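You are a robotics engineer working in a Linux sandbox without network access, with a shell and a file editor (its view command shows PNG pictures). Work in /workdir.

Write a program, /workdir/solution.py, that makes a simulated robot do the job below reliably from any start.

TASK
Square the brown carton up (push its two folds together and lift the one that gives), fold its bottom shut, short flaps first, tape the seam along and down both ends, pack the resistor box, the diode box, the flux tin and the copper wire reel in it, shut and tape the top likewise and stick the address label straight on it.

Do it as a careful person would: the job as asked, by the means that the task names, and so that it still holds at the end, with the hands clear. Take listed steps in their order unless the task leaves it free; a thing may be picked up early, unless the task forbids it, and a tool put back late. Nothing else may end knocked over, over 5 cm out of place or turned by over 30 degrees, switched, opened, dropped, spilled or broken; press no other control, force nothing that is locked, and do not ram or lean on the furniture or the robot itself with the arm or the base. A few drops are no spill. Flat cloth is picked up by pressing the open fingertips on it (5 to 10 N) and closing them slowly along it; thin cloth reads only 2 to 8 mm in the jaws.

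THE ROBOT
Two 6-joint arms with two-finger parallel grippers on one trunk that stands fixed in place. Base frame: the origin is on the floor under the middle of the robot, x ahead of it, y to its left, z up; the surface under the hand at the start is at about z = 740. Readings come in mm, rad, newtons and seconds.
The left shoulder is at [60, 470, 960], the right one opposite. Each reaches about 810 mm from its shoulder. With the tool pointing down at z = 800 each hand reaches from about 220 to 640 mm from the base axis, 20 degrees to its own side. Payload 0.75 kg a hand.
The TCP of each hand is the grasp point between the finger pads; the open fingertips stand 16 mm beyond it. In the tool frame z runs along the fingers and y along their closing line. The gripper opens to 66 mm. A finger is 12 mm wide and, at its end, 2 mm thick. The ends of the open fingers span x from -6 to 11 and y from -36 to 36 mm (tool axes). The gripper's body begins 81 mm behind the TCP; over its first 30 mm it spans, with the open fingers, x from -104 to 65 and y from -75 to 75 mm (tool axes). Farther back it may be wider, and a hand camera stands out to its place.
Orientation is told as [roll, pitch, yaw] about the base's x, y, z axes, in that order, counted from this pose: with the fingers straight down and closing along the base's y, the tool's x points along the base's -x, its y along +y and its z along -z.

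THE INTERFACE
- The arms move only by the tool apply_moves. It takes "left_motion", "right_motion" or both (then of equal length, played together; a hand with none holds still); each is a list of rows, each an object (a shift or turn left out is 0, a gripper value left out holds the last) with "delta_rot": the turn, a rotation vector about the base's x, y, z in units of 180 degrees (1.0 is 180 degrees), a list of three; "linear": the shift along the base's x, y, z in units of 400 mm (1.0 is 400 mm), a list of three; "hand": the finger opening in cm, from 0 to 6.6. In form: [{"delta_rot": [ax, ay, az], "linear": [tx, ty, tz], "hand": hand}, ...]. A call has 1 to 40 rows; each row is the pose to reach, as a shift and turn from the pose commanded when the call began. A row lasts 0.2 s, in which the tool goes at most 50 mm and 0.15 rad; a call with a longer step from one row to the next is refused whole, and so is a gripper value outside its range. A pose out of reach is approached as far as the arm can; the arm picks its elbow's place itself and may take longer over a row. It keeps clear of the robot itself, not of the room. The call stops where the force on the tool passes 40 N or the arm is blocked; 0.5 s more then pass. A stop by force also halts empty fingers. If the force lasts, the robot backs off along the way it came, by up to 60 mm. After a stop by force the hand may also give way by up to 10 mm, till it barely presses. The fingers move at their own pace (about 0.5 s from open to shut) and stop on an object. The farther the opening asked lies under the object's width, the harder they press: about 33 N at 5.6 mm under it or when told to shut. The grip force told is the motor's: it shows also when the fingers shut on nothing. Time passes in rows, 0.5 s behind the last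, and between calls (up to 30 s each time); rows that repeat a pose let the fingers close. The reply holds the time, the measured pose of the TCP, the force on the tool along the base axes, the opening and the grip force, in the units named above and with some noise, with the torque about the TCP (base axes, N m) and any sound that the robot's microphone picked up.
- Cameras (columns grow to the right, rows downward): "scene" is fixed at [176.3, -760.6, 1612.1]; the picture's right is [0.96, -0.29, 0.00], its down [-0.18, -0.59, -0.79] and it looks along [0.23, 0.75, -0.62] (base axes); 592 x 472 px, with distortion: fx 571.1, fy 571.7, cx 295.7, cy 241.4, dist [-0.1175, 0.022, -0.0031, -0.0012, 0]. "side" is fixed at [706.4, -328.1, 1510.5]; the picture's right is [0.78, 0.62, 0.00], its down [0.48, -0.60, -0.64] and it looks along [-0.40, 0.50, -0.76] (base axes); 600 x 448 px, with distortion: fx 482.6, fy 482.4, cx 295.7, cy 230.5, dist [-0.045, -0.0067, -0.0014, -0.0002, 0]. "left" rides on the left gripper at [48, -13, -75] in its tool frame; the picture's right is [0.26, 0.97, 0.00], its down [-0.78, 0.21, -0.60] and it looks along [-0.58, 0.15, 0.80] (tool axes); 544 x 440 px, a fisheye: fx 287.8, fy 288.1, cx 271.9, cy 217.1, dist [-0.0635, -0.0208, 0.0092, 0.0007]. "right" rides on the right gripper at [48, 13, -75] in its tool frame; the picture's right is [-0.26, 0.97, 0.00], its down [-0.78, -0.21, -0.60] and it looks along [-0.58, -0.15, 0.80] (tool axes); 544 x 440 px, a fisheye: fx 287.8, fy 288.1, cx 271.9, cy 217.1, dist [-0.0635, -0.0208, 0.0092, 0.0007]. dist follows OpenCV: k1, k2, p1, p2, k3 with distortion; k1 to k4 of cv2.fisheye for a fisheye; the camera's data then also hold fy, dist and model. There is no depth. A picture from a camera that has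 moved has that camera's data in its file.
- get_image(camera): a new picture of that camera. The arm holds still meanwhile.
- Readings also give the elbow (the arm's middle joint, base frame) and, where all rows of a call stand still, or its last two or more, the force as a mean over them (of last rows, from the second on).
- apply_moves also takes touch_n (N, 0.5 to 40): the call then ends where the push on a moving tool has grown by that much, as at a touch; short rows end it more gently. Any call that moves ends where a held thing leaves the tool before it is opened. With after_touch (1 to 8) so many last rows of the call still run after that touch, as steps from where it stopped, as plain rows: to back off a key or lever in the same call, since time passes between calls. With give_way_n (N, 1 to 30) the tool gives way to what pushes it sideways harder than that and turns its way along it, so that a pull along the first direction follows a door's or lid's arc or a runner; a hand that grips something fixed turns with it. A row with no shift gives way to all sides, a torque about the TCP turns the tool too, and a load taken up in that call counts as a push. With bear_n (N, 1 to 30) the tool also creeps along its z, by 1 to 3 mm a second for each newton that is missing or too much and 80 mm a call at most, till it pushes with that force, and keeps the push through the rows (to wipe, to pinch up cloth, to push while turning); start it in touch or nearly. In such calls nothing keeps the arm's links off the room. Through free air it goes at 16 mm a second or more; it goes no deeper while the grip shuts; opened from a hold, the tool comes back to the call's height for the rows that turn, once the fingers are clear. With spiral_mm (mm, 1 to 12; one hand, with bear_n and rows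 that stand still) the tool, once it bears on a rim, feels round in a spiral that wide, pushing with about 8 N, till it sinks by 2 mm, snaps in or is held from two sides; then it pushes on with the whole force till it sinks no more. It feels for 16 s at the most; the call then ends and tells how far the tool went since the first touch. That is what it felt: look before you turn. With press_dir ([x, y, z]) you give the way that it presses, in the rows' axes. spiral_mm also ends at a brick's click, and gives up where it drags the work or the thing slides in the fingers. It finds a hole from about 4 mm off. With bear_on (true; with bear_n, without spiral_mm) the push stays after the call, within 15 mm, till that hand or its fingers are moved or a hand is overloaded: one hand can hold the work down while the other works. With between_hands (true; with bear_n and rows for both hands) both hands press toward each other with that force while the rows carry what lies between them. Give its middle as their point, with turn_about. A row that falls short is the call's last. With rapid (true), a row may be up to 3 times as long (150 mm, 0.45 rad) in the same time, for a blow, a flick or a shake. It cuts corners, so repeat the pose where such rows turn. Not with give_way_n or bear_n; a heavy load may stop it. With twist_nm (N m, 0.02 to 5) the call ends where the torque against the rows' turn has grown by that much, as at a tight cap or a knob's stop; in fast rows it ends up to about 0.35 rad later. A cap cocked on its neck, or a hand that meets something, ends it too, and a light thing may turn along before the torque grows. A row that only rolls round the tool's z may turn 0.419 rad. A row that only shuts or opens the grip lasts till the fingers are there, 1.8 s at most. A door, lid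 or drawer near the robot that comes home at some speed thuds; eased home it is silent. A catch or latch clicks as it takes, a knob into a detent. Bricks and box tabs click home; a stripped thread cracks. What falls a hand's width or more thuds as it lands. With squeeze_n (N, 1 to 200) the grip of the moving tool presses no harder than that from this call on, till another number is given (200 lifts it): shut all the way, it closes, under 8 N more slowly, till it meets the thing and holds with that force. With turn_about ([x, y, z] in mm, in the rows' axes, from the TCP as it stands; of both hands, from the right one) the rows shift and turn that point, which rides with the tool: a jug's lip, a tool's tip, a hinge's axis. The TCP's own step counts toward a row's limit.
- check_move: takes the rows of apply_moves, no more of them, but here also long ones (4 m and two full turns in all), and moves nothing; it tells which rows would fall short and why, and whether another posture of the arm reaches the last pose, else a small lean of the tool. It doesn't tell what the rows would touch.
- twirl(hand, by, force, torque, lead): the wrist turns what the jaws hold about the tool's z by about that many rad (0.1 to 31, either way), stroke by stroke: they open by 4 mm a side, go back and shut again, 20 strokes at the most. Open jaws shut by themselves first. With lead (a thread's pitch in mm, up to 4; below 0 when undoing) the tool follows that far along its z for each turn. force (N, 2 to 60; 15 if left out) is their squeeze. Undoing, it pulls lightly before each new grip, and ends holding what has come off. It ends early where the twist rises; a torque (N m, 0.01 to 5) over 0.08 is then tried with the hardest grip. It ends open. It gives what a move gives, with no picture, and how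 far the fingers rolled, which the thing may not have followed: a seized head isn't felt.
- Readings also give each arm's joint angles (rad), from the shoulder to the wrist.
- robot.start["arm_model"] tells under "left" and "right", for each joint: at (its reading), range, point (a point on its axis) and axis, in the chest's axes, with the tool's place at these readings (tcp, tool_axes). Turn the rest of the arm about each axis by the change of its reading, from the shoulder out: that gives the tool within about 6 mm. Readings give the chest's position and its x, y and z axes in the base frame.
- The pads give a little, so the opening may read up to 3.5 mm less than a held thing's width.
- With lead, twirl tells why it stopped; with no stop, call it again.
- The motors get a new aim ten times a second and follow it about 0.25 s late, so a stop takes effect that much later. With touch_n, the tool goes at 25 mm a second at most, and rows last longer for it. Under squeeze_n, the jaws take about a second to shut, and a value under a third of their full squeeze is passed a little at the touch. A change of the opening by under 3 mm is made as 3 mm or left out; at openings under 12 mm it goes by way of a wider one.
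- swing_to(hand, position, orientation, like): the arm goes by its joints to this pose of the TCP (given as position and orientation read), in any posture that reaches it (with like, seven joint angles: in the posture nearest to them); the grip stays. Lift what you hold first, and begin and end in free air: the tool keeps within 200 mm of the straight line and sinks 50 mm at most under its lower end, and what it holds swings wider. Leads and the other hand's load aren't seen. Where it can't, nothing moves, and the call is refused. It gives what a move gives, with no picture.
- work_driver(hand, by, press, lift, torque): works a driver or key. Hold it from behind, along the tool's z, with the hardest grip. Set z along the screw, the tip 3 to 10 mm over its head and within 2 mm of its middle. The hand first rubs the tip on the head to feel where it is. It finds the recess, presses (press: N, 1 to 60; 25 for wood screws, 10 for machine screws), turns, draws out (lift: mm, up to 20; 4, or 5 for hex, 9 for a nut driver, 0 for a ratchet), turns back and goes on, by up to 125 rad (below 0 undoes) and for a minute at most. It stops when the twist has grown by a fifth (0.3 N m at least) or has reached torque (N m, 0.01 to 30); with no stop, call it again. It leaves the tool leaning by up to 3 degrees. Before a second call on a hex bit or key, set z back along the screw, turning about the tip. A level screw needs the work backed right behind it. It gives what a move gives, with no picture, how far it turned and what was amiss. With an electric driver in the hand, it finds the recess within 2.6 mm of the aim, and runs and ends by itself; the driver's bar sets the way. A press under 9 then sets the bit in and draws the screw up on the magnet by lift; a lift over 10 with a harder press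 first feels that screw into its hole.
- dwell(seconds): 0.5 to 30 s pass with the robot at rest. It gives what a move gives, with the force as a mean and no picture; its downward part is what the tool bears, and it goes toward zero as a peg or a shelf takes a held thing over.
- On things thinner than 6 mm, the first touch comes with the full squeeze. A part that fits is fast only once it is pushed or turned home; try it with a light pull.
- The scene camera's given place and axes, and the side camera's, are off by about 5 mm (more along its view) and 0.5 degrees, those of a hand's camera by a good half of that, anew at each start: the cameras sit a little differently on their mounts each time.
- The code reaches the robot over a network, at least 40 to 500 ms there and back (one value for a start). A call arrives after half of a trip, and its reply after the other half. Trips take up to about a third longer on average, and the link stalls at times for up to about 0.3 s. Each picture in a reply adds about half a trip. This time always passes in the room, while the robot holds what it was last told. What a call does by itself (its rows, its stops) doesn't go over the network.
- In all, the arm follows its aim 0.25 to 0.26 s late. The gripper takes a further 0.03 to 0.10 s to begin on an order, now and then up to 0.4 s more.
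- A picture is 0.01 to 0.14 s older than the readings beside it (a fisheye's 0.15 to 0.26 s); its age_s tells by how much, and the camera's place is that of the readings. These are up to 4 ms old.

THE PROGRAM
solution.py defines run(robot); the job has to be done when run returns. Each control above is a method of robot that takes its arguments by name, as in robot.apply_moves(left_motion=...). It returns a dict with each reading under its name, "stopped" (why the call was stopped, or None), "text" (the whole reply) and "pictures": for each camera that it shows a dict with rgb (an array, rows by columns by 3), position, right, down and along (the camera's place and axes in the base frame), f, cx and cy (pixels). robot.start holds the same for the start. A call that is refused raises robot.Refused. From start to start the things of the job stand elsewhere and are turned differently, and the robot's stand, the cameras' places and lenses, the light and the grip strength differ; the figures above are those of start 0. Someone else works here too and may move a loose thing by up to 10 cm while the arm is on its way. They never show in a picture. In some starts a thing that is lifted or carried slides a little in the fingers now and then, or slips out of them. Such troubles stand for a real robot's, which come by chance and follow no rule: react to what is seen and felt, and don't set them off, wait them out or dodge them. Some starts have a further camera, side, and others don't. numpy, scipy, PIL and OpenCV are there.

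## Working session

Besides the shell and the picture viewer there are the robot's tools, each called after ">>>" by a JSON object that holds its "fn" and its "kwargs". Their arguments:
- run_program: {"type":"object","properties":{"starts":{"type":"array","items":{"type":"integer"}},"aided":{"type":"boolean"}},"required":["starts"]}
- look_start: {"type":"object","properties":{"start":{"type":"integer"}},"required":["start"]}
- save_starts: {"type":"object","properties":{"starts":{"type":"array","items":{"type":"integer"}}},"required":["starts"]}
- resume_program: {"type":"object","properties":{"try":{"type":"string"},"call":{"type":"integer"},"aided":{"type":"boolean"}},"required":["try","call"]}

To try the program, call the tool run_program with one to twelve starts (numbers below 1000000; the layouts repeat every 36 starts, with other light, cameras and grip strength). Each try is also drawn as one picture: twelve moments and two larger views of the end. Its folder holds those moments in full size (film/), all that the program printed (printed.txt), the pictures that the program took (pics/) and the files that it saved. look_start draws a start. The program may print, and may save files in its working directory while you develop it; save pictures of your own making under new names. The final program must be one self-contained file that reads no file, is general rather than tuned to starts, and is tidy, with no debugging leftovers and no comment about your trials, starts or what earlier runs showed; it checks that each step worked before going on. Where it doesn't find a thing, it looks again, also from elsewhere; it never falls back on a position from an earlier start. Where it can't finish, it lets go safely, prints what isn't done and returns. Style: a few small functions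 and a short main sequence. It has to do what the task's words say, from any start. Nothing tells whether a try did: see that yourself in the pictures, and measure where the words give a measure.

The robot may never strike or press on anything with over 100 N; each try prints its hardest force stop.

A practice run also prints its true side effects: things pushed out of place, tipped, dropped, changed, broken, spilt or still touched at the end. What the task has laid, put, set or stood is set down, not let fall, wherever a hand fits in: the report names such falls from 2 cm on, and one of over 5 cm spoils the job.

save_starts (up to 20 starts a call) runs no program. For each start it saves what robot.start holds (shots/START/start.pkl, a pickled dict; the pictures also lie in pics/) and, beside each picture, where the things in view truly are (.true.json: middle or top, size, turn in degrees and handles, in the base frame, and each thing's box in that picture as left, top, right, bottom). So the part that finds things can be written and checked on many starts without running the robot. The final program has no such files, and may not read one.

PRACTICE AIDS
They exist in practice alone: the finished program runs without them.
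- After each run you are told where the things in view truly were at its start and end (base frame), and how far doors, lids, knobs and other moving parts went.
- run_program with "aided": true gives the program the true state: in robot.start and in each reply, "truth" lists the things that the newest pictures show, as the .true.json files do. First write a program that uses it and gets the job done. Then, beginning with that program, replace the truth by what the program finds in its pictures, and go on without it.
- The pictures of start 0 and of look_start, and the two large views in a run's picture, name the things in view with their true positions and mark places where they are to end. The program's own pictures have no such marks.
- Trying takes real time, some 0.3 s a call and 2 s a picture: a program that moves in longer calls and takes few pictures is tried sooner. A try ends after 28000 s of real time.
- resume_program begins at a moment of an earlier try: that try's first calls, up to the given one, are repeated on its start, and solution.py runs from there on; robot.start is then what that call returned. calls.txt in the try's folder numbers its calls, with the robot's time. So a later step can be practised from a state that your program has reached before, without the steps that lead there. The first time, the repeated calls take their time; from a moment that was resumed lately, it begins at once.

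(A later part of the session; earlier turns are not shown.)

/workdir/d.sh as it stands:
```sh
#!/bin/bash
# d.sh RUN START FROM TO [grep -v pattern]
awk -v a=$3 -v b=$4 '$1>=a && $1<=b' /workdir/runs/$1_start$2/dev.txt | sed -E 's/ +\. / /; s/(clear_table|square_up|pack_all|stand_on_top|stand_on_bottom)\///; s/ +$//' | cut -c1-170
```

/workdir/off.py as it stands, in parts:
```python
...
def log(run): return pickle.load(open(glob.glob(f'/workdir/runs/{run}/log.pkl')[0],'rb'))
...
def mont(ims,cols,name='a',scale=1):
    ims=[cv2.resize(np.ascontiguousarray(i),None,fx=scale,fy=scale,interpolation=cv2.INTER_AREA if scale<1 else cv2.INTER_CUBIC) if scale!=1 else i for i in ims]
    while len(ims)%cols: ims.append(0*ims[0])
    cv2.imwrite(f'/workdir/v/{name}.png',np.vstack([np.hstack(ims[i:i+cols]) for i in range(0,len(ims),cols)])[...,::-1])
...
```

```bash
cd /workdir; cat src/p2_camera.py src/p3_find.py src/p3b_fit.py src/p3c_look.py
```

```text
# ---------------------------------------------------------------- the hand cameras

class View:
    """A picture of a hand's camera, with the place that it was truly taken from."""

    def __init__(self, hand, q, picture):
        self.hand, self.q, self.rgb = hand, q, picture['rgb']
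        self.focal, self.centre = vec(picture['f'], picture['fy']), vec(picture['cx'], picture['cy'])
        self.lens = vec(*picture['dist'])
        axes = Rotation.from_matrix(np.transpose([picture[k] for k in ('right', 'down', 'along')]))
        p, R = forward(hand, q)
        self.on_tool = R.T @ (picture['position'] - p), R.T @ axes.as_matrix()

    def correct(self, offsets, mount):
        p, R = self.tool = forward(self.hand, self.q + offsets)
        self.p = p + R @ (self.on_tool[0] + mount[:3])
        self.R = R @ cv2.Rodrigues(mount[3:])[0] @ self.on_tool[1]
        return self

    def pixels(self, points):
        c = (points - self.p) @ self.R
        out = np.hypot(c[..., 0], c[..., 1]) + 1e-9
        angle = np.minimum(np.arctan2(out, c[..., 2]), 1.4)
        bent = angle * np.polyval([*self.lens[::-1], 1], angle * angle)
        return c[..., :2] * (bent / out)[..., None] * self.focal + self.centre

    def rays(self, pixels):
        """Unit directions in the camera's axes."""
        flat = cv2.fisheye.undistortPoints(((pixels - self.centre) / self.focal)[None], np.eye(3), self.lens)[0]
        rays = np.c_[flat, np.ones(len(flat))]
        return rays / norm(rays)[:, None]


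def photograph(arm):
    arm.rig.wait(0.5)
    arm.rig.call('get_image', camera=arm.hand)
    return View(arm.hand, arm.joints(), arm.rig.last['pictures'][arm.hand]).correct(arm.offsets, arm.mount)


def features(view):
    grey = cv2.cvtColor(view.rgb, cv2.COLOR_RGB2GRAY)
    keys, looks = cv2.SIFT_create(contrastThreshold=0.012).detectAndCompute(grey, None)
    uv, size = np.array([k.pt for k in keys]) - 0.25, np.array([k.size for k in keys])
    u, v = uv.round().astype(int).T
    good = (cv2.blur(grey, (5, 5))[v, u] > 0.3 * np.percentile(grey, 80)) & (size < 14)
    good &= norm(uv - view.centre) < 262
    return uv[good], np.sqrt(looks / looks.sum(1, keepdims=True))[good], size[good]


def matches(views):
    """For each spot seen in two views: the views' numbers, its two rays and its weight."""
    found, rows = [features(view) for view in views], []
    for (i, (uv_i, looks_i, size_i)), (j, (uv_j, looks_j, size_j)) in itertools.combinations(enumerate(found), 2):
        unlike = 1 - looks_i @ looks_j.T
        best, (first, second) = unlike.argmin(1), np.sort(unlike, 1)[:, :2].T
        good = (unlike.argmin(0)[best] == np.arange(len(best))) & (first < 0.6 * second)
        a = np.flatnonzero(good & (norm(uv_i - uv_j[best]) > 4))
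        if len(a):
            weight = 1 / (1 + len(a) / 60) / (1 + (size_i[a] ** 2 + size_j[best[a]] ** 2) / 64)
            rows.append((np.full(len(a), i), np.full(len(a), j), views[i].rays(uv_i[a]),
                         views[j].rays(uv_j[best[a]]), weight))
    return [np.concatenate(column) for column in zip(*rows)]


# How far off an arm's joints and its camera's place and axes are expected to be.
ERROR_SCALE = np.r_[np.radians([1.2, 1.2, 1.2, 3, 2, 4]), [2.5] * 3, [0.004] * 3]


def fit_errors(views):
    """The errors of both arms that make the rays to each spot meet, and the share that do."""
    i, j, ray_i, ray_j, weight = matches(views)

    def misses(x):
        errors = dict(zip(HANDS, x.reshape(2, 12) * ERROR_SCALE))
        for view in views:
            view.correct(*np.split(errors[view.hand], 2))
        p, R = np.array([view.p for view in views]), np.array([view.R for view in views])
        a, b, base = np.einsum('nij,nj->ni', R[i], ray_i), np.einsum('nij,nj->ni', R[j], ray_j), p[j] - p[i]
        across, level = np.cross(base, a), (a * b).sum(1)
        depth = (base * (a - level[:, None] * b)).sum(1) / (1 - level ** 2 + 1e-9)
        return (across * b).sum(1) / np.hypot(norm(across), norm(np.cross(base, b))), depth

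    x = np.zeros(24)
    for scale in np.r_[np.geomspace(0.06, 0.002, 10), [0.002] * 3]:
        miss, depth = misses(x)
        J = np.transpose([misses(x + 1e-3 * step)[0] - miss for step in np.eye(24)]) / 1e-3
        w = weight * (depth > 60) * (depth < 1200) * (scale / (scale ** 2 + miss ** 2)) ** 2
        x -= np.linalg.solve(J.T @ (J * w[:, None]) + np.eye(24), J.T @ (w * miss) + x)
    return x.reshape(2, 12) * ERROR_SCALE, (abs(misses(x)[0]) < 0.003).mean()


# Tool poses (x, y, z, heading, tilt, spin) that show the table in many postures of each arm.
CALIBRATION = {
    RIGHT: [(300, -60, 1020, 20, 5, 0), (440, -60, 900, 0, -10, -15), (260, 100, 910, 0, 30, -70),
            (380, -30, 970, 40, 50, -90), (460, -120, 1030, 105, 65, 105), (250, 150, 920, 85, 50, 65),
            (320, -160, 980, 65, 70, 105), (280, 40, 920, 0, 70, 110), (280, -180, 910, 25, 50, 20)],
    LEFT: [(330, 420, 1050, 0, 0, 0), (330, 220, 1050, -20, 5, 0), (520, 430, 990, -130, 35, -105),
           (460, 40, 910, -80, 25, 55), (250, 50, 910, 10, 50, -95), (390, 160, 910, -25, 55, -100),
           (320, 40, 1040, 35, 55, 100), (410, 250, 920, -45, 55, 100), (330, 440, 1010, -50, 55, 100),
           (260, 110, 940, -75, 40, -35), (280, 460, 1130, -15, 45, 110)]}


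# ---------------------------------------------------------------- the shapes of the things

GOODS = {'resistor box': (84, 50, 30), 'diode box': (66, 44, 28), 'flux tin': (51, 51, 26),
         'copper wire reel': (52, 52, 32)}
# For each flap: the outward normal of its wall, and how far out and up its hinge is.
HINGES = {'near': (-X, 110, 47), 'far': (X, 110, 47), 'right': (-Y, 75, 51), 'left': (Y, 75, 51)}
# How the standing carton is turned in each of its other ways to lie.
LIES = {'standing': np.eye(3), 'on end': turn(Y, -90), 'lying': turn(Y, -90) @ turn(Z, -90)}


def carton_at(p, yaw, **shape):
    """The flaps' angles are those at its upper end; closed tells of the other end."""
    return Place(p, yaw, **{'lie': 'standing', 'shear': 90, 'closed': False, **dict.fromkeys(HINGES, 0), **shape})


FLAT_SHAPE = carton_at((0, 0, 0), 0, lie='lying', shear=2).shape


def beside(box, hand):
    """The frame of a square carton that shares the long wall on this side with a sheared one."""
    shear = box.shape['shear']
    return box.shifted(SIDE[hand] * 75 * cos(shear), SIDE[hand] * 75 * (sin(shear) - 1))


def carton_plates(shape):
    """The walls and flaps as blocks (middle, axes, half sizes) in the carton's frame."""
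    across, lie, plates = vec(cos(shape['shear']), sin(shape['shear']), 0), LIES[shape['lie']], []
    for flap, (outward, reach, height) in HINGES.items():
        if outward[0]:
            middle, along, half = outward * reach, across * outward[0], 75
        else:
            middle, along, half = across * reach * outward[1], -X * outward[1], 110
        normal = np.cross(along, Z)
        middle = middle + 2 * normal
        plates.append((middle, np.c_[along, Z, normal], vec(half, height, 2)))
        for end, angle in ((1, shape[flap]), (-1, 90 * shape['closed'])):
            R = turn(along, -end * angle) @ np.c_[along, Z, normal]
            plates.append((middle + end * (height * Z + 38 * R[:, 1]), R, vec(half - 1, 38, 2)))
    return [(lie @ p, lie @ R, half) for p, R, half in plates]


CORNERS = np.array(list(itertools.product((-1, 1), repeat=3)))
EDGES = np.array([pair for pair in itertools.combinations(CORNERS, 2) if norm(pair[0] - pair[1]) == 2])


def edges_of(blocks):
    """The two ends of each edge of the blocks."""
    return np.vstack([p + EDGES * half @ R.T for p, R, half in blocks])


def block_of(thing):
    if 'size' in thing.shape:
        return thing.p, thing.R, vec(*thing.shape['size']) / 2
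    corners = edges_of(carton_plates(thing.shape)).reshape(-1, 3)
    return thing.point(*(corners.max(0) + corners.min(0)) / 2), thing.R, np.ptp(corners, axis=0) / 2


def outline(good, margin):
    """Points round a good's footprint."""
    length, width, _ = good.shape['size']
    angles = np.arange(0, 360, 15)
    ring = np.c_[cos(angles), sin(angles), 0 * angles]
    if length > width:
        ring /= abs(ring).max(1, keepdims=True)
    return good.p + ring * (length / 2 + margin, width / 2 + margin, 0) @ good.R.T


def gun_axes(angle):
    """The gun's axes in the tool frame when it has swung by an angle in the jaws."""
    return turn(Y, angle) @ DOWN


def hanging(angle, slid=(0, 0, 0)):
    """The grip on the gun: the angle that it has swung by, and its roller in the tool frame."""
    return angle, gun_axes(angle) @ (vec(234, -34, 0) + slid)


# ---------------------------------------------------------------- what pictures show

BLURS = (6, 3, 1.5, 0.7)
# Colours as hues() tells them, less the table's, and how much each of the three values may differ.
TINTS = {'blue': ((-0.6, -0.73, -0.3), (0.3, 0.35, 0.8)), 'red': ((0.68, -0.2, -0.65), (0.3, 0.25, 0.8)),
         'yellow': ((0.08, 0.85, 0), (0.2, 0.4, 0.6)), 'orange': ((0.22, 0.5, -0.4), (0.15, 0.3, 0.6)),
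         'black': ((-0.18, -0.29, -1.5), (0.2, 0.2, 0.7)), 'pale': ((-0.22, -0.35, 0.2), (0.18, 0.18, 0.6)),
         'maroon': ((0.55, -0.22, -1.3), (0.3, 0.25, 0.9)), 'card': ((0, 0, -0.15), (0.1, 0.15, 0.35)),
         'slit': ((0, 0, -1.2), (0.3, 0.3, 0.6))}


def blurred(image, sigma):
    return cv2.GaussianBlur(np.float32(image), (0, 0), sigma)


def sample(image, pixels):
    """An image's values at pixels; 0 outside it."""
    flat = np.float32(pixels).reshape(-1, 2)
    rows = np.resize(flat, (len(flat) // 1000 + 1, 1000, 2))
    values = cv2.remap(image, rows, None, cv2.INTER_LINEAR).reshape(-1, *image.shape[2:])
    return values[:len(flat)].reshape(pixels.shape[:-1] + image.shape[2:])


def hues(view):
    """How red, how yellow and how bright each pixel is."""
    red, green, blue = cv2.split(np.log(blurred(view.rgb, 0.7) + 8))
    return np.dstack([red - green, green - blue, green])


def blind_spots(views):
    """Where a hand's pictures never show anything but its own black fingers and their rim."""
    brightest = np.max([cv2.blur(view.rgb[..., 1], (3, 3)) for view in views], axis=0)
    dark = brightest < 0.45 * np.sort(brightest, axis=None)[-30000]
    return cv2.dilate(np.uint8(dark), np.ones((7, 7))) > 0


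def table_colour(views, blind):
    spots = np.mgrid[300:640:10, -130:580:10, TABLE:TABLE + 1].reshape(3, -1).T
    found = np.vstack([sample(hues(view) * ~blind[..., None], view.pixels(spots)) for view in views])
    return np.median(found[found[:, 2] > 3], axis=0)


def prepare(view, blind, table):
    """Give a view its edges, from much blurred to sharp: their strength at twice their angle, and 1 if not blind."""
    view.blind, view.hues = blind, hues(view) - np.float32(table)
    dx, dy = (cv2.Sobel(view.hues, -1, *order) for order in ((1, 0), (0, 1)))
    power = (dx * dx + dy * dy).sum(2)
    usual = blurred(power, 3) + 8 * np.median(power[~blind])
    edges = np.dstack([(dy * dy - dx * dx).sum(2), -2 * (dx * dy).sum(2), usual]) * (~blind / usual)[..., None]
    view.edges = [blurred(edges, sigma) for sigma in BLURS]
    return view


def tint_maps(view, tint, wanted):
    """How much each pixel has a tint, or lacks it, from much blurred to sharp."""
    middle, spread = TINTS[tint]
    like = np.exp(-norm((view.hues - middle) / spread) ** 4 / 4)
    return [blurred((like if wanted else 1 - like) * ~view.blind, sigma) for sigma in BLURS]


def on_edges(view, pieces, level):
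    """For each piece of a line: how well it lies on an edge that runs its way, whether it is in view, its length."""
    ends = view.pixels(pieces)
    run, middle = (ends[..., 1, :] - ends[..., 0, :]) @ (1, 1j) + 0.01, (ends[..., 0, :] + ends[..., 1, :]) / 2
    found = sample(view.edges[level], middle)
    return (found[..., :2] @ (1, -1j) * run / run.conj()).real, found[..., 2], abs(run)


# ---------------------------------------------------------------- patterns, and where they fit

def strokes(ends, count=8):
    """Lines cut into short pieces, all given by their ends."""
    ends = np.reshape(ends, (-1, 2, 3))
    points = np.linspace(ends[:, 0], ends[:, 1], count + 1)
    return np.stack([points[:-1], points[1:]], axis=2).reshape(-1, 2, 3)


def rectangle(x, y, z, half_x, half_y):
    corners = (x, y, z) + vec((-1, -1, 0), (1, -1, 0), (1, 1, 0), (-1, 1, 0)) * (half_x, half_y, 0)
    return strokes(np.stack([corners, np.roll(corners, 1, axis=0)], axis=1), 6)


def circle(x, y, z, radius, first=0, last=360, count=24):
    angles = np.linspace(first, last, count + 1)
    points = (x, y, z) + radius * np.c_[cos(angles), sin(angles), 0 * angles]
    return np.stack([points[:-1], points[1:]], axis=1)


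def good_pattern(name):
    """A pattern holds a thing's edges, and lines on and round it with the tint that they have or lack."""
    (x, y, z), tint = vec(*GOODS[name]) / 2, dict(zip(GOODS, ('blue', 'red', 'yellow', 'black')))[name]
    if x == y:
        return [circle(0, 0, z, x)], [(circle(0, 0, z, x - 5), tint, True), (circle(0, 0, z, x + 6), tint, False)]
    return ([rectangle(0, 0, z, x, y), rectangle(0, -0.24 * y, z, x - 3, 0.62 * y)],
            [(rectangle(0, 0, z, x - 1.5, y - 1.5), tint, True), (rectangle(x / 2, 0.7 * y, z, x / 3, 2), tint, True),
             (rectangle(0, -0.24 * y, z, x - 7, 0.4 * y), 'pale', True)])


LABEL = ([rectangle(0, 0, 0, 57, 38)],
         [(rectangle(0, 0, 0, 52, 33), 'pale', True), (rectangle(0, 0, 0, 62, 43), 'pale', False)])
SLITS = strokes([(-125, 35, 3), (-53, 35, 3), (53, 35, 3), (125, 35, 3)])
FLAT = ([rectangle(0, 0, 3, 127, 187), SLITS],
        [(SLITS, 'slit', True), (np.vstack([SLITS + 10 * Y, SLITS - 10 * Y, SLITS * (0.35, 1, 1)]), 'card', True)])
# The tape gun from above: its handle, the roll on its hub, and the roller.
ROLLER = vec(142.5, -51.5, 0)
GUN = ([rectangle(-89, -18, 15, 64, 11), circle(39, 9.5, 25, 36), circle(39, 9.5, 25, 53), circle(*ROLLER + 27 * Z, 11)],
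       [(rectangle(-89, -18, 18, 59, 6), 'red', True), (circle(39, 9.5, 25, 30), 'red', True),
        (circle(39, 9.5, 25, 45), 'orange', True)])
# The gun from below, as the hand that holds it sees it: the end of its plate, the handle and the roll.
HELD_GUN = ([strokes([(-36.3, -33, -29), (-36.3, 23, -29), (-36.3, -33, -25.5), (-36.3, 23, -25.5),
                      (-36.3, 23, -29), (0, 23, -29), (-152, -25, -10), (-152, -11, -10),
                      (-145, -7.2, -11), (-45, -7.2, -11), (-145, -28.8, -11), (-45, -28.8, -11)]),
             circle(39, 9.5, 26, 53, 125, 188, 8), circle(39, 9.5, -23, 53.3, 90, 135, 4)],
            [(rectangle(-96, -18, -13, 51, 7), 'maroon', True), (circle(39, 9.5, 18, 53, 120, 165, 4), 'orange', True),
             (strokes([(-147, -3, -13), (-45, -3, -13), (-157, -25, -10), (-157, -11, -10)]), 'maroon', False)])


def pattern_score(pattern, views, place):
    """A function that tells how well a pattern fits in each view; place(points, ways) puts it in the room."""
    pieces, patches = np.vstack(pattern[0]), pattern[1]
    maps = [[tint_maps(view, *patch[1:]) for patch in patches] for view in views]

    def score(ways, level):
        edges, spots, rows = place(pieces, ways), [place(patch[0].mean(1), ways) for patch in patches], []
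        for view, tints in zip(views, maps):
            found, in_view, _ = np.mean(on_edges(view, edges, level), axis=-1)
            colours = [sample(tint[level], view.pixels(points)).mean(1) for tint, points in zip(tints, spots)]
            rows.append(np.prod(colours, axis=0) ** (1 / len(colours)) * (0.3 + found / (in_view + 0.1)))
        return np.array(rows)
    return score


def best_of(score, ways, level, count):
    scores = np.hstack([score(some, level).sum(0) for some in np.array_split(ways, len(ways) // 500 + 1)])
    return ways[np.argsort(-scores)[:count]]


def search(score, ways, step, rounds):
    """Improve the best ways by trying others round each; a round gives the sharpness and how many are kept."""
    rng = np.random.default_rng(0)
    for level, kept in rounds:
        best = best_of(score, ways, level, kept)[:, None]
        near = np.hstack([best, best + rng.normal(size=(len(best), 16 + 60 // kept, len(step))) * step * BLURS[level]])
        ways = near[range(len(best)), score(np.vstack(near), level).sum(0).reshape(len(best), -1).argmax(1)]
    return ways[0]


ROUNDS = (0, 40), (1, 40), (1, 20), (2, 10), (2, 5), (3, 2), (3, 1), (3, 1)


def round_about(way, spread, count):
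    return np.vstack([way, way + np.random.default_rng(0).uniform(-1, 1, (count, len(way))) * spread])


def placed(points, ways, z):
    """Points of a thing for each of its ways (x, y, yaw) to stand."""
    R = Rotation.from_euler('z', ways[:, 2:], degrees=True).as_matrix()
    moved = points.reshape(-1, 3) @ R.transpose(0, 2, 1) + np.c_[ways[:, :2], np.full(len(ways), z)][:, None]
    return moved.reshape(len(ways), *points.shape)


def in_hand(points, ways):
    """Points of the gun in the tool frame, for each way (its angle, the TCP's place on it) to hold it."""
    R = Rotation.from_euler('y', ways[:, :1], degrees=True).as_matrix() @ DOWN
    return ((points.reshape(-1, 3) - ways[:, None, 1:]) @ R.transpose(0, 2, 1)).reshape(len(ways), *points.shape)


def locate(pattern, views, low, high, yaws, least=0.7, **shape):
    """The place between two level corners where a pattern fits, or None."""
    score = pattern_score(pattern, views, lambda points, ways: placed(points, ways, low[2]))
    grid = np.mgrid[low[0]:high[0]:7, low[1]:high[1]:7, :1].reshape(3, -1).T
    ways = best_of(score, np.vstack([grid + (0, 0, yaw) for yaw in yaws]), 0, 1500)
    way = search(score, ways, vec(0.6, 0.6, np.ptp(yaws) ** 0.5 / 20), ROUNDS[1:])
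    QUALITY[:] = score(way[None], 3)[:, 0]
    if score(way[None], 3).max() > least:
        return Place((*way[:2], low[2]), way[2], **shape)


QUALITY = []


def fit_good(g, name, views):
    length, width, height = size = GOODS[name]
    yaws = range(-180, 180, 20) if length > width else [0]
    return locate(good_pattern(name), views, (230, -200, TABLE + height / 2), (720, 420), yaws, size=size)


def fit_packed(g, name, views):
    length, width, height = size = GOODS[name]
    yaws, (x, y, _) = range(-180, 180, 20) if length > width else [0], g.carton.p
    return locate(good_pattern(name), views, (x - 100, y - 70, TABLE + 8 + height / 2), (x + 100, y + 70), yaws, size=size)


def fit_label(g, views):
    return locate(LABEL, views, (450, -150, TABLE + 75), (680, 220), range(-30, 31, 10), 0.85)


def fit_stuck(g, views):
    top = g.carton.point(0, 0, 55)
    return locate(LABEL, views, top - (80, 80, 0), top + (80, 80, 0), g.carton.yaw + np.arange(-30, 31, 10), 0.6)


def fit_gun(g, views):
    return locate(GUN, views, (300, 400, TABLE + 29), (620, 700), range(-40, 41, 8), 1)


def fit_grip(g, view):
    """The angle that the gun has swung by in the jaws, and its roller in the tool frame."""
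    p, R = view.tool
    score = pattern_score(HELD_GUN, [view], lambda points, ways: p + in_hand(points, ways) @ R.T)
    way = search(score, round_about(vec(112, -105, -18, -3), (30, 25, 2, 16), 6000), vec(0.2, 0.4, 0.15, 0.3), ROUNDS)
    QUALITY[:] = score(way[None], 3)[:, 0]
    if score(way[None], 3).max() > 0.7:
        return way[0], in_hand(ROLLER, way[None])[0]


# ---------------------------------------------------------------- fitting the carton

def in_sight(eye, pieces, blocks):
    """The pieces that no block hides from an eye."""
    p, R, half = map(np.array, zip(*blocks))
    start, way = (eye - p)[:, None] @ R, (pieces.mean(1) - eye) @ R + 1e-9
    reach = (half[:, None] - 0.3) / abs(way)
    enter, leave = (-start / way - reach).max(2), (-start / way + reach).min(2)
    return pieces[~(enter < np.minimum(leave, 1)).any(0)]


def shares(ends):
    """A weight for each piece in a picture, so that pieces on top of each other count once."""
    a, b = np.complex64(ends @ (1, 1j)).T
    run = b - a + 0.01
    off = ((a + b)[:, None] - (a + b)) / (2 * run)
    i, j = np.nonzero((abs(off.real) < 0.5) & (abs(off.imag) < 6 / abs(run)))
    return 1 / np.bincount(i, np.exp(-(off.imag[i, j] * abs(run[j])) ** 2 / 8) * np.cos(np.angle(run[i] / run[j])) ** 8)


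def carton_score(box, views, doubt=0.0):
    """A function that tells, in pixels of edge, how well a carton of this shape fits at ways near its own."""
    plates = carton_plates(box.shape)
    edges = edges_of(plates)
    pieces = strokes(edges[norm(edges[:, 1] - edges[:, 0]) > 6])
    shown = [in_sight(box.local(view.p), pieces, plates) for view in views]
    weights = [shares(view.pixels(box.p + its @ box.R.T)) for view, its in zip(views, shown)]

    def score(ways, level):
        rows = [on_edges(view, placed(its, ways, box.p[2]), level) for view, its in zip(views, shown)]
        return np.array([(found - doubt * in_view) * length @ w for (found, in_view, length), w in zip(rows, weights)])
    return score


def merit(box, views, level=3, doubt=0.0):
    return carton_score(box, views, doubt)(vec([*box.p[:2], box.yaw]), level).sum()


def align(box, views, spread, count, rounds):
    ways = np.vstack([round_about(vec(*box.p[:2], box.yaw), np.divide(spread, k), count // k ** 2) for k in (1, 4)])
    way = search(carton_score(box, views), ways, vec(0.6, 0.6, 0.3), rounds)
    return Place((*way[:2], box.p[2]), way[2], **box.shape)


def refine(expected, views):
    """Move the carton, shear it and turn its flaps till it fits."""
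    def best(trials, level, doubt=0.0):
        return max(trials, key=lambda trial: merit(trial, views, level, doubt) - 3 * abs(trial.shape['shear'] - shear)
                   - 0.5 * sum(abs(trial.shape[flap] - expected.shape[flap]) for flap in HINGES))

    shear = expected.shape['shear']
    box = align(expected, views, (120, 110, 36), 6000, ROUNDS[:5])
    box = best([align(box.shifted(shear=shear + more), views, (12, 12, 4), 150, ROUNDS[4:7]) for more in range(-8, 9, 4)], 2)
    folded = expected.shape['left'] > 38
    if folded:
        box = best([box.shifted(left=angle, right=angle) for angle in (47, 90)], 2, 0.2)
    loose = () if box.shape['lie'] != 'standing' or box.shape['left'] == 90 else ('left', 'right') if folded else HINGES
    for level, changes in ((1, range(-54, 55, 6)), (2, range(-9, 10, 3)), (3, range(-2, 3))):
        for flap in loose:
            most = 115 if HINGES[flap][0][0] else 62
            box = best([box.shifted(**{flap: min(most, box.shape[flap] + more)}) for more in changes], level)
        box = best([box.shifted(shear=box.shape['shear'] + more) for more in range(-2, 3)], max(level, 2))
        box = align(box, views, (0, 0, 0), 0, [(max(level, 2), 1)] * 3)
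    return box


def fit_carton(g, views):
    """The carton as it is expected, or else lying as it did when it was last seen, or None."""
    guesses = [g.carton] + [g.seen] * bool(g.seen and abs(g.seen.p[2] - g.carton.p[2]) > 5)
    for guess in guesses:
        if guess is None or guess.shape['shear'] < 10:
            flat = locate(FLAT, views, (270, 90, TABLE + 5), (610, 400), range(-40, 41, 5), 0.55, **FLAT_SHAPE)
            return flat and align(flat, views, (3, 3, 1), 50, ROUNDS[4:])
        box = refine(guess, views)
        QUALITY[:] = [merit(box, views) / (merit(box, views) - merit(box, views, doubt=1))]
        if merit(box, views, doubt=0.58) > 0:
            return box


# Spots that the tape has to cover, in the shut carton's frame, each with the normal of its face.
SEAM = np.array([(114, 0, z, *X) for z in (13, 30, 45)] + [(x, 0, 55, *Z) for x in np.linspace(102, -102, 13)]
                + [(-114, 0, z, *-X) for z in (45, 30, 13)])


def tape_seen(box, views):
    """Whether each spot of the seam is more orange than the card to both sides of it."""
    points, normals = box.p + SEAM[:, :3] @ box.R.T, SEAM[:, 3:] @ box.R.T
    seen = np.zeros(len(SEAM), bool)
    for view in views:
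        across = points[:, None] + np.outer((-45, -11, 11, 45), box.R[:, 1])
        red, _, blue = sample(np.float32(cv2.blur(view.rgb, (3, 3))), view.pixels(across)).T
        pale = (blue + 1) / (red + 1)
        facing = ((view.p - points) * normals).sum(1) > 0.2 * norm(view.p - points)
        seen |= facing & (pale[1:3].min(0) < 0.82 * pale[[0, 3]].min(0))
    return seen


# ---------------------------------------------------------------- looking for things

CAMERA, CLEAR_SIGHT = vec(48, 0, -75), turn(Y, -14) @ Z


def viewpoint(arm, point, distance, heading, tilt):
    """A free pose, near the one wished for, whose camera has the point clear of the fingers."""
    room = arm.gauge()

    def pose(way):
        return at(point, aim(heading + way[0], tilt + way[1]), CAMERA + (distance + way[2]) * CLEAR_SIGHT)

    ways = itertools.product((0, -15, 15, -30, 30), (0, -10, 10, 20), (0, 50))
    return pose(max(ways, key=lambda way: min(room(inverse(arm.hand, pose(way))), 35) - norm(way) / 8))


def look(arm):
    return prepare(photograph(arm), arm.blind, arm.table)


def looks(g, sights):
    """Pictures of the free hands from their sights, and then from elsewhere, as long as asked for."""
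    for shift in (0, 30, -30):
        hands = [hand for hand in sights if hand not in g.holding]
        for hand in hands:
            point, distance, heading, tilt = sights[hand]
            pose = viewpoint(g.arms[hand], point, distance + abs(shift), heading + shift, tilt)
            g.arms[hand].travel(pose, OPEN)
        yield [look(g.arms[hand]) for hand in hands]


def first_found(name, fit, attempts):
    for views in attempts:
        place = fit(views)
        if place is not None:
            return place
    raise Setback(f'the {name} is not to be seen')


def survey(g):
    """Looks at the right part of the table; the last one serves as long as nothing is touched."""
    if g.survey:
        yield g.survey
    for g.survey in looks(g, {LEFT: (vec(480, 130, TABLE), 430, -50, 10), RIGHT: (vec(410, -20, TABLE), 380, 45, 0)}):
        yield g.survey


def find_good(g, name, arm=None):
    close = [[look(arm)]] if arm else []
    g.known[name] = first_found(name, lambda views: fit_good(g, name, views), itertools.chain(close, survey(g)))
    return g.known[name]


def find_goods(g):
    for name in g.known:
        find_good(g, name)


def unpacked(g):
    """Strike off the goods that are seen in the carton, and return the rest."""
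    views = next(looks(g, {LEFT: (find_carton(g).point(0, 0, -20), 260, -40, 0)}))
    g.known = {name: good for name, good in g.known.items() if not fit_packed(g, name, views)}
    return g.known


def find_label(g):
    """Look toward the label, and once more if it was not in the middle of the picture."""
    for _ in range(2):
        point = g.label.p if g.label else vec(555, 0, TABLE + 75)
        g.label = first_found('label', lambda views: fit_label(g, views), looks(g, {RIGHT: (point, 300, 45, 20)}))
        if norm(g.label.p - point) < 25:
            break
    return g.label


def find_stuck_label(g):
    sights = {LEFT: (g.carton.point(0, -30, 55), 270, -50, 0)}
    return first_found('label', lambda views: fit_stuck(g, views), looks(g, sights))


def find_gun(g):
    point = (g.gun.p if g.gun else vec(450, 560, 770)) - (45, 30, 0)
    g.gun = first_found('tape gun', lambda views: fit_gun(g, views), looks(g, {LEFT: (point, 330, 15, 5)}))
    return g.gun


def find_gun_in_hand(g):
    views = (prepare(photograph(g.left), g.left.blind & False, g.left.table) for _ in range(2))
    g.grip = first_found('tape gun', lambda view: fit_grip(g, view), views)
    return g.grip


def find_carton(g):
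    """Refine the carton as it is expected, unless it was seen and not touched since."""
    if g.carton is None or g.carton is not g.seen:
        point = block_of(g.carton)[0] if g.carton else vec(450, 280, TABLE)
        flat = g.carton is None or g.carton.shape['shear'] < 10
        sights = {LEFT: (point, 430, -75, 5 if flat else 25), RIGHT: (point, 450 if flat else 400, 60, 32)}
        enough = (views for views in itertools.accumulate(looks(g, sights)) if len(views) > 1)
        g.carton = g.seen = first_found('carton', lambda views: fit_carton(g, views), enough)
    return g.carton


def untaped(g):
    """The spots of the seam, from the far wall to the near one, that no picture shows tape on."""
    box, bare = find_carton(g), np.ones(len(SEAM), bool)
    sights = {LEFT: (box.point(90, 0, 40), 270, box.yaw - 150, 25), RIGHT: (box.point(-90, 0, 40), 330, 45, 35)}
    for views in itertools.islice(looks(g, sights), 2):
        bare &= ~tape_seen(box, views)
        if not bare.any():
            break
    return np.flatnonzero(bare)
```

```bash
cd /workdir; ./d.sh 096 24 185 287 | cut -c1-200
```

```text
185 pop/press_folds t385 l 351,474,743 e2,2,-2 F0,15,-3 w3 r 377,95,766 e-1,-1,1 F2,-12,-2 w13
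186 pop/press_folds t386 l 349,474,743 e4,2,-3 F-3,23,-4 w2 r 378,97,770 e-1,-2,-4 F6,-16,1 w12
187 pop/press_folds t388 l 350,469,742 e3,0,-1 F5,14,-2 w3 r 377,97,793 e-1,-2,-5 F3,-6,-1 w14
188 pop/press_folds t389 l 353,458,742 e1,0,1 F3,7,-3 w4 r 376,97,819 e0,-2,-4 F0,-6,-3 w14
189 pop/press_folds t391 l 355,429,741 e1,1,1 F3,5,-4 w4 r 376,98,853 e0,-3,-5 F0,-3,-3 w14
190 pop/press_folds t393 l 355,399,742 e3,0,1 F3,4,-4 w4 r 377,97,874 e-1,-3,-5 F-1,-2,-2 w14
191 pop/press_folds t394 l 359,367,743 e1,0,-1 F-3,2,2 w4 r 377,97,887 e-1,-2,-4 F1,-2,-3 w14
192 pop/press_folds t396 l 362,341,742 e0,-2,-1 F-5,6,6 w4 r 377,97,890 e-1,-2,-5 F2,-1,-2 w14
193 overfold t397 r 377,97,887 e-2,1,-7 F-3,-6,10 w15
194 overfold t399 l 364,413,941 e-3,1,0 F0,0,-3 w5
195 overfold t401 r 375,124,885 e-1,-1,-8 F-1,-6,11 w16
196 overfold t402 r 373,151,878 e-2,-1,-9 F-1,-5,10 w16
197 overfold t403 r 372,176,866 e-1,-1,-7 F-2,-4,8 w16
198 overfold t405 r 373,193,859 e-4,1,-10 F-1,-8,10 w15
199 overfold t406 r 366,209,842 e2,0,-4 F-4,-7,4 w14
200 overfold t407 r 368,215,842 e1,-1,-9 F-6,-11,7 w14
201 overfold t413 r 377,77,891 e0,0,-1 F5,8,0 w15
202 overfold t414 r 367,46,930 e0,1,0 F4,7,0 w15
203 find_carton t418 l 320,419,1089 e-1,-2,1 F1,0,-4 w66
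204 find_carton t422 r 268,60,1043 e1,3,1 F3,7,1 w66
208 find_carton carton TRUE 380,222,818 y-9 llying s81 c0 n0 f0 r0 l0 t0 GOT 374,226,818 y-8 llying s82 c0 n0 f0 r0 l0 q88 1.6s
208 STAGE 3 stand_on_top(g) t424
209 stand_up t429 r 291,-300,1027 e-2,0,3 F4,2,2 w66
210 stand_up t435 l 203,206,946 e1,0,0 F0,-2,3 w60
211 stand_up t436 l 203,205,904 e2,1,-3 F-1,-1,3 w60
212 stand_up t437 l 205,206,900 e-1,0,1 F-1,-1,4 w60
213 stand_up t439 l 272,216,898 e0,-1,3 F0,-4,-4 w60
214 stand_up t440 l 272,216,901 e0,-1,0 F1,0,-4 w60
215 stand_up t441 l 273,214,903 e-1,1,-2 F0,2,0 w3
216 stand_up t449 l 360,263,984 e2,1,-3 F4,-3,4 w3
217 stand_up t450 l 361,264,983 e2,0,-2 F1,0,11 w3
218 stand_up t451 l 363,265,982 e0,0,-1 F-6,4,4 w3
219 stand_up t452 l 366,269,967 e-4,-5,-3 F1,4,14 w3
220 find_carton t455 r 284,11,1093 e-2,3,-1 F-2,-6,-4 w66
223 find_carton t459 r 382,-36,1114 e0,1,-1 F-5,-6,-5 w66
225 find_carton carton TRUE 393,172,893 y33 lstanding s69 c0 n0 f-5 r0 l21 t25 GOT None q24 4.4s
226 find_carton t468 r 190,75,1114 e1,0,-1 F-1,-8,-5 w66
228 find_carton carton TRUE 393,173,892 y33 lstanding s69 c0 n0 f-5 r0 l22 t25 GOT None q17 6.4s
228 PRINT stand the carton on its top flaps: the carton is not to be seen
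229 withdraw/release t477 l 366,271,964 e0,0,0 F3,-1,3 w3
230 withdraw/release t478 l 366,271,964 e0,0,0 F3,-1,2 w18
231 withdraw/release t481 l 376,279,1074 e1,-2,-1 F-6,3,-3 w18
232 withdraw/release t481 r 190,76,1114 e0,0,0 F1,7,3 w66
233 withdraw/release t482 l 376,279,1075 e0,0,0 F2,-2,1 w18
234 withdraw/release t483 r 190,76,1113 e0,0,1 F1,8,4 w66
235 find_carton t488 l 335,368,1135 e-2,0,3 F5,0,3 w66
236 find_carton t490 r 282,14,1091 e0,-1,1 F2,6,3 w66
240 find_carton carton TRUE 354,275,814 y-54 llying s69 c0 n0 f1 r9 l0 t0 GOT None q31 3.9s
241 find_carton t499 l 275,294,1191 e-1,0,2 F0,0,-4 w66
242 find_carton t501 r 382,-33,1114 e0,-1,-1 F-6,-5,-4 w66
246 find_carton carton TRUE 354,275,814 y-54 llying s69 c0 n0 f1 r9 l0 t0 GOT None q52 8.1s
247 find_carton t515 l 435,388,1162 e1,-2,-1 F-7,-1,-5 w66
248 find_carton t519 r 191,76,1114 e0,0,-1 F-1,-9,-5 w66
252 find_carton carton TRUE 354,275,814 y-54 llying s69 c0 n0 f1 r9 l0 t0 GOT None q57 11.9s
252 PRINT stand the carton on its top flaps: the carton is not to be seen
253 withdraw/release t534 l 436,389,1163 e-1,0,0 F1,0,0 w66
254 withdraw/release t535 r 190,76,1115 e0,1,-1 F0,4,2 w66
255 withdraw/release t536 l 436,389,1163 e0,0,0 F-2,0,-2 w66
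256 withdraw/release t536 r 191,78,1111 e0,0,0 F0,6,3 w66
257 find_carton t539 l 335,367,1136 e-2,1,2 F5,0,3 w66
258 find_carton t541 r 281,13,1091 e2,0,2 F2,7,2 w66
264 find_carton carton TRUE 354,275,814 y-54 llying s69 c0 n0 f1 r9 l0 t0 GOT None q32 3.7s
265 find_carton t550 l 274,295,1190 e-1,0,3 F2,0,-4 w66
266 find_carton t553 r 383,-34,1115 e-1,0,-2 F-5,-5,-4 w66
272 find_carton carton TRUE 354,275,814 y-54 llying s69 c0 n0 f1 r0 l0 t0 GOT 349,277,818 y-53 llying s70 c0 n0 f0 r0 l0 q58 7.4s
273 stand_up t566 r 289,-300,1026 e1,0,4 F2,2,3 w66
274 stand_up t575 l 152,428,1009 e52,-45,-71 F2,3,2 w60
275 stand_up t578 l 168,426,982 e42,-41,-44 F2,4,2 w60  left hand out of reach, approached as far as the arm can: row 8 (row 8: the arm would meet the robot's body; short
276 stand_up t578 l 168,426,982 e0,0,0 F2,0,0 w60
277 stand_up t579 r 289,-302,1025 e0,0,0 F0,0,-1 w66
277 PRINT stand the carton on its top flaps: a pose was out of reach
278 withdraw/release t580 l 168,426,983 e0,0,0 F2,1,1 w60
279 withdraw/release t581 l 168,426,983 e0,0,0 F0,-1,0 w66
280 withdraw/release t584 l 149,451,1061 e-1,3,17 F-1,-3,-4 w66  left hand out of reach, approached as far as the arm can: row 10 (row 10: joint 5 at its end (1 is at the
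281 withdraw/release t585 l 149,451,1061 e0,0,0 F-2,-1,-2 w66
282 withdraw/release t585 r 289,-302,1025 e0,0,0 F-1,-1,-1 w66
282 PRINT while letting go: a pose was out of reach
283 withdraw/release t586 l 149,451,1061 e0,0,0 F-1,-1,1 w66
284 withdraw/release t587 l 149,451,1061 e0,0,0 F-1,-2,1 w66
285 withdraw/release t588 l 149,451,1062 e-20,27,95 F2,-2,-3 w66  left hand out of reach, approached as far as the arm can: row 1 (row 1: joint 5 at its end (1 is at the 
286 withdraw/release t589 l 149,451,1062 e0,0,0 F0,0,2 w66
287 withdraw/release t590 r 289,-302,1026 e0,0,0 F0,0,-1 w66
287 PRINT while letting go: a pose was out of reach
287 PRINT Not done: stand the carton on its top flaps stage 3
```

```bash
cd /workdir; ./d.sh 096 21 225 285 | grep -v ' \(looks\|find_carton\) t' | cut -c1-200; echo; ./d.sh 096 23 225 275 | grep -e TRUE -e PRINT| cut -c1-200
```

```text
225 overfold t444 r 373,101,890 e2,-3,-8 F-2,-4,12 w13
226 overfold t445 r 369,129,883 e5,-5,-8 F-3,-4,11 w13
227 overfold t447 r 369,155,870 e5,-5,-5 F-4,-4,8 w13
228 overfold t448 r 369,170,852 e5,-2,3 F-5,-11,4 w12
229 overfold t449 r 374,186,851 e1,-3,-8 F-2,-10,8 w11
230 overfold t450 r 374,192,851 e0,-3,-13 F-5,-13,8 w11
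231 overfold t456 r 375,50,894 e1,1,1 F6,7,0 w12
232 overfold t457 r 362,22,934 e3,-2,1 F5,7,0 w12
240 find_carton carton TRUE 383,204,818 y-2 llying s84 c0 n0 f0 r0 l0 t0 GOT 379,206,818 y-2 llying s85 c0 n0 f0 r0 l0 q74 1.5s
240 STAGE 3 stand_on_top(g) t467
241 stand_up t472 r 289,-301,1026 e1,1,4 F2,4,2 w66
242 stand_up t477 l 213,171,947 e-1,-2,-1 F0,-2,2 w60
243 stand_up t478 l 211,169,903 e0,0,-2 F-1,-1,2 w60
244 stand_up t479 l 212,169,900 e-1,0,1 F1,3,1 w60
245 stand_up t481 l 278,185,900 e0,-1,1 F0,-5,-2 w60
246 stand_up t482 l 279,184,901 e-1,0,0 F-1,-4,-3 w60
247 stand_up t483 l 280,184,903 e-2,0,-2 F0,-4,0 w4
248 stand_up t491 l 363,266,979 e-1,-1,2 F5,-4,0 w2
249 stand_up t492 l 362,265,979 e0,-1,2 F3,-2,-3 w2
250 stand_up t493 l 363,264,984 e-1,1,-3 F0,0,-4 w2
251 stand_up t494 l 361,266,982 e1,-1,-1 F1,0,1 w2
252 stand_up t495 l 361,264,968 e1,0,-4 F0,-2,11 w2
258 find_carton carton TRUE 382,184,867 y32 lstanding s82 c0 n0 f0 r0 l0 t0 GOT None q19 4.3s
261 find_carton carton TRUE 381,183,867 y32 lstanding s82 c0 n0 f0 r0 l0 t0 GOT None q14 6.4s
261 PRINT stand the carton on its top flaps: the carton is not to be seen
262 withdraw/release t519 l 359,263,967 e0,0,0 F-1,1,1 w2
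263 withdraw/release t520 l 360,263,967 e0,0,0 F2,-1,1 w17
264 withdraw/release t523 l 370,271,1076 e0,0,-1 F-6,2,-4 w17
265 withdraw/release t524 r 190,77,1113 e0,0,1 F0,2,2 w66
266 withdraw/release t524 l 370,271,1076 e0,0,0 F-1,0,0 w17
267 withdraw/release t525 r 190,77,1113 e0,0,0 F0,3,2 w66
273 find_carton carton TRUE 381,183,866 y32 lstanding s82 c0 n0 f0 r0 l0 t0 GOT 377,183,866 y31 lstanding s82 c0 n0 f-2 r0 l0 q70 2.7s
273 STAGE 4 push_shorts_singly(g) t534
274 push_shorts_singly/clamp t542 l 348,255,1033 e-2,-1,-1 F-2,2,-1 w50
275 push_shorts_singly/clamp t542 l 348,254,1008 e-1,0,-1 F1,0,2 w50
276 push_shorts_singly/clamp t544 l 347,254,962 e0,0,0 F0,0,2 w50
277 push_shorts_singly/clamp t545 l 347,254,961 e0,0,1 F1,0,6 w2
278 push_shorts_singly/fold t547 r 227,150,1033 e2,0,-2 F-1,-9,-3 w0
279 push_shorts_singly/fold t549 r 245,161,972 e1,0,-1 F-2,-9,0 w0
280 push_shorts_singly/fold t555 r 317,201,901 e-5,0,-13 F2,3,9 w0
281 push_shorts_singly/fold t558 r 296,190,959 e0,1,2 F3,12,-1 w0
282 push_shorts_singly/fold t560 r 266,173,1030 e0,0,1 F0,1,-3 w0
283 push_shorts_singly/find_carton t562 r 286,18,1090 e-1,-3,2 F3,9,2 w66

237 find_carton carton TRUE 372,224,818 y-2 llying s85 c0 n0 f0 r0 l0 t0 GOT 374,226,818 y-1 llying s84 c0 n0 f0 r0 l0 q76 1.5s
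254 find_carton carton TRUE 372,178,867 y32 lstanding s80 c0 n0 f0 r0 l0 t0 GOT None q16 4.3s
257 find_carton carton TRUE 371,178,866 y32 lstanding s80 c0 n0 f0 r0 l0 t0 GOT None q13 6.2s
257 PRINT stand the carton on its top flaps: the carton is not to be seen
269 find_carton carton TRUE 371,178,866 y32 lstanding s80 c0 n0 f0 r0 l0 t0 GOT 374,180,866 y32 lstanding s81 c0 n0 f-1 r-3 l1 q63 2.5s
```

```bash
cd /workdir; ls runs/096_start24/film runs/096_start24/pics | tail -40; cat > t33.py <<'E'
from off import *
L=log('096_start24'); e=[e for e in L if e.get('call')==228][0]
mont([r['picture']['rgb'] for r in e['views']],3)
E
python3 t33.py
```

```text
206_right.json
206_right.png
242_left.json
242_left.png
244_right.json
244_right.png
259_right.json
259_right.png
263_right.json
263_right.png
266_right.json
266_right.png
277_left.json
277_left.png
279_right.json
279_right.png
283_left.json
283_left.png
285_right.json
285_right.png
290_left.json
290_left.png
292_right.json
292_right.png
300_left.json
300_left.png
303_right.json
303_right.png
304_side.json
304_side.png
305_scene.json
305_scene.png
309_left.json
309_left.png
311_right.json
311_right.png
312_side.json
312_side.png
313_scene.json
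313_scene.png
```

View /workdir/v/a.png

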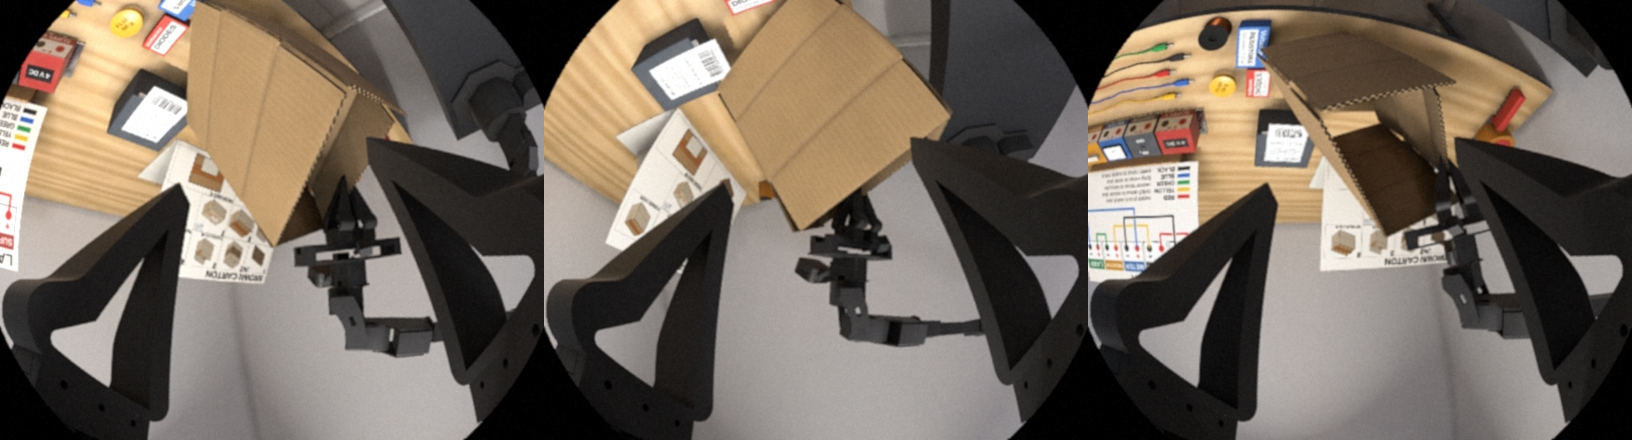

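```bash
cd /workdir; ./d.sh 096 11 427 440 | cut -c1-200; echo; ./d.sh 096 15 374 386 | cut -c1-200; echo;  ./d.sh 096 14 356 372 | cut -c1-200; ./d.sh 096 11 112 126 | cut -c1-200
```

```text
427 tape/roll_tape t828 l 206,103,1238 e1,4,1 F0,-1,-7 w23
427 PRINT rips [3, 1, 3, 5, 2, 2]
428 tape t830 r 401,98,976 e0,2,2 F6,7,-1 w20
429 tape t833 r 289,-299,1028 e1,-1,2 F3,3,1 w20
430 tape/put_gun_back t834 l 206,104,1241 e1,3,0 F1,-2,-4 w22
431 tape/put_gun_back t838 l 445,392,1179 e1,2,-2 F-5,-1,-9 w22
433 tape/put_gun_back/find_gun_in_hand grip TRUE a119 120,-51,217 GOT None q52 0.2s
435 tape/put_gun_back/find_gun_in_hand grip TRUE a119 120,-52,218 GOT None q52 0.2s
436 tape/put_gun_back t845 l 567,583,1071 e-1,-1,-57 F-1,-1,1 w0 stopped in row 14 (left hand): the held thing left the tool; the commanded pose is now the measured one h
437 tape/put_gun_back t846 l 568,583,1072 e-1,0,-1 F0,0,-1 w0
438 tape/put_gun_back t846 r 287,-302,1026 e0,0,0 F0,-1,-1 w20
438 PRINT tape the seam: stopped in row 14 (left hand): the held thing left the tool; the commanded pose is now the measured one
439 withdraw/release t847 l 570,583,1075 e-2,0,-2 F0,0,-1 w0
440 withdraw/release t848 l 570,583,1075 e-2,0,-2 F1,0,0 w15

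374 tape/roll_tape t841 l 163,29,1175 e0,0,-1 F1,7,-8 w23
375 tape/roll_tape t844 l 199,101,1241 e0,2,1 F0,0,-6 w23
375 PRINT rips [4, 1, 2, 5, 2, 3]
376 tape t845 r 394,95,975 e1,0,3 F6,8,-1 w20
377 tape t848 r 290,-298,1028 e0,-2,2 F3,3,2 w20
378 tape/put_gun_back t850 l 199,102,1245 e0,0,-2 F0,2,-8 w23
379 tape/put_gun_back t854 l 446,392,1177 e0,2,-1 F-5,-1,-10 w22
381 tape/put_gun_back/find_gun_in_hand grip TRUE a117 114,-43,225 GOT a119 117,-36,227 q94 0.3s
382 tape/put_gun_back t861 l 566,531,1024 e-1,-2,-7 F0,0,3 w0 stopped in row 14 (left hand): the held thing left the tool; the commanded pose is now the measured one
383 tape/put_gun_back t862 l 567,531,1026 e-1,0,-2 F0,-1,-2 w0
384 tape/put_gun_back t863 r 288,-301,1026 e0,0,0 F0,0,-1 w20
384 PRINT tape the seam: stopped in row 14 (left hand): the held thing left the tool; the commanded pose is now the measured one
385 withdraw/release t864 l 568,531,1029 e-1,0,-2 F-1,0,-2 w0
386 withdraw/release t865 r 288,-301,1027 e0,0,0 F-1,0,0 w20

356 tape/roll_tape t706 l 177,19,1174 e0,0,-3 F1,8,-10 w23
357 tape/roll_tape t708 l 212,90,1236 e0,3,2 F-1,-2,-7 w23
357 PRINT rips [3, 1, 2, 5, 2, 2]
358 tape t709 r 406,85,979 e1,0,-1 F6,8,0 w20
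359 tape t712 r 292,-298,1029 e-2,-2,1 F3,3,1 w20
360 tape/put_gun_back t713 l 212,92,1240 e-1,1,0 F0,2,-8 w23
361 tape/put_gun_back t718 l 446,393,1178 e0,1,-2 F-5,-1,-9 w22
363 tape/put_gun_back/find_gun_in_hand grip TRUE a122 123,-44,216 GOT None q66 0.2s
365 tape/put_gun_back/find_gun_in_hand grip TRUE a122 123,-44,216 GOT a122 127,-35,220 q72 0.2s
366 tape/put_gun_back t724 l 545,567,1018 e0,-1,-2 F0,-1,-2 w22
367 tape/put_gun_back t725 l 544,566,1014 e1,0,1 F-1,0,-4 w22
368 tape/put_gun_back t727 l 544,567,986 e1,-1,1 F0,-1,2 w22
369 tape/put_gun_back t736 l 333,543,798 e-4,-1,-29 F-4,-1,1 w22
370 tape/put_gun_back t737 l 328,542,770 e-1,0,-1 F-3,0,1 w22
371 tape/put_gun_back t738 l 329,542,769 e-1,0,0 F-3,0,2 w45
372 tape/put_gun_back t740 l 328,532,917 e-1,-1,2 F0,0,-4 w45
113 park/find_good good diode box TRUE 449,-4,754 y150  GOT 449,-6,754 y149  q36,116 3.4s
113 park/find_goods/find_good good resistor box TRUE 330,131,755 y-6  GOT 333,130,755 y-5  q115,57 3.4s
113 park/find_goods/find_good good diode box TRUE 449,-4,754 y150  GOT 449,-6,754 y149  q36,116 3.4s
113 park/find_goods/find_good good flux tin TRUE 408,-56,753 y-114  GOT 408,-58,753 y0  q16,196 0.2s
113 park/find_goods/find_good good copper wire reel TRUE 310,-6,756 y-13  GOT 313,-8,756 y0  q136,181 0.2s
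114 park/pick t250 r 290,-299,1027 e-1,-2,3 F2,3,3 w66
115 park/pick t252 l 408,-27,868 e0,1,-2 F-5,5,-1 w66
117 park/pick/find_good good flux tin TRUE 408,-56,753 y-114  GOT 409,-54,753 y0  q171 0.1s
118 park/pick t255 l 408,-59,791 e1,1,1 F1,-3,2 w66
119 park/pick t256 l 407,-59,753 e2,0,-1 F1,-2,2 w66
120 park/pick t257 l 409,-60,751 e0,1,1 F-6,9,2 w66
121 park/pick t258 l 411,-59,751 e-2,0,1 F-6,8,1 w50
122 park/pick t260 l 412,-58,862 e-3,-1,0 F-2,3,0 w0 stopped in row 5 (left hand): the held thing left the tool; the commanded pose is now the measured one
123 park/pick t261 l 412,-58,862 e0,0,0 F-3,3,-2 w0
124 park/pick t262 r 290,-300,1026 e0,0,0 F0,-1,0 w66
124 PRINT move the flux tin out of the way: stopped in row 5 (left hand): the held thing left the tool; the commanded pose is now the measured one
125 withdraw/release t263 l 412,-58,862 e0,0,0 F-2,3,-2 w0
126 withdraw/release t264 r 290,-300,1026 e0,0,0 F-1,0,0 w66
```

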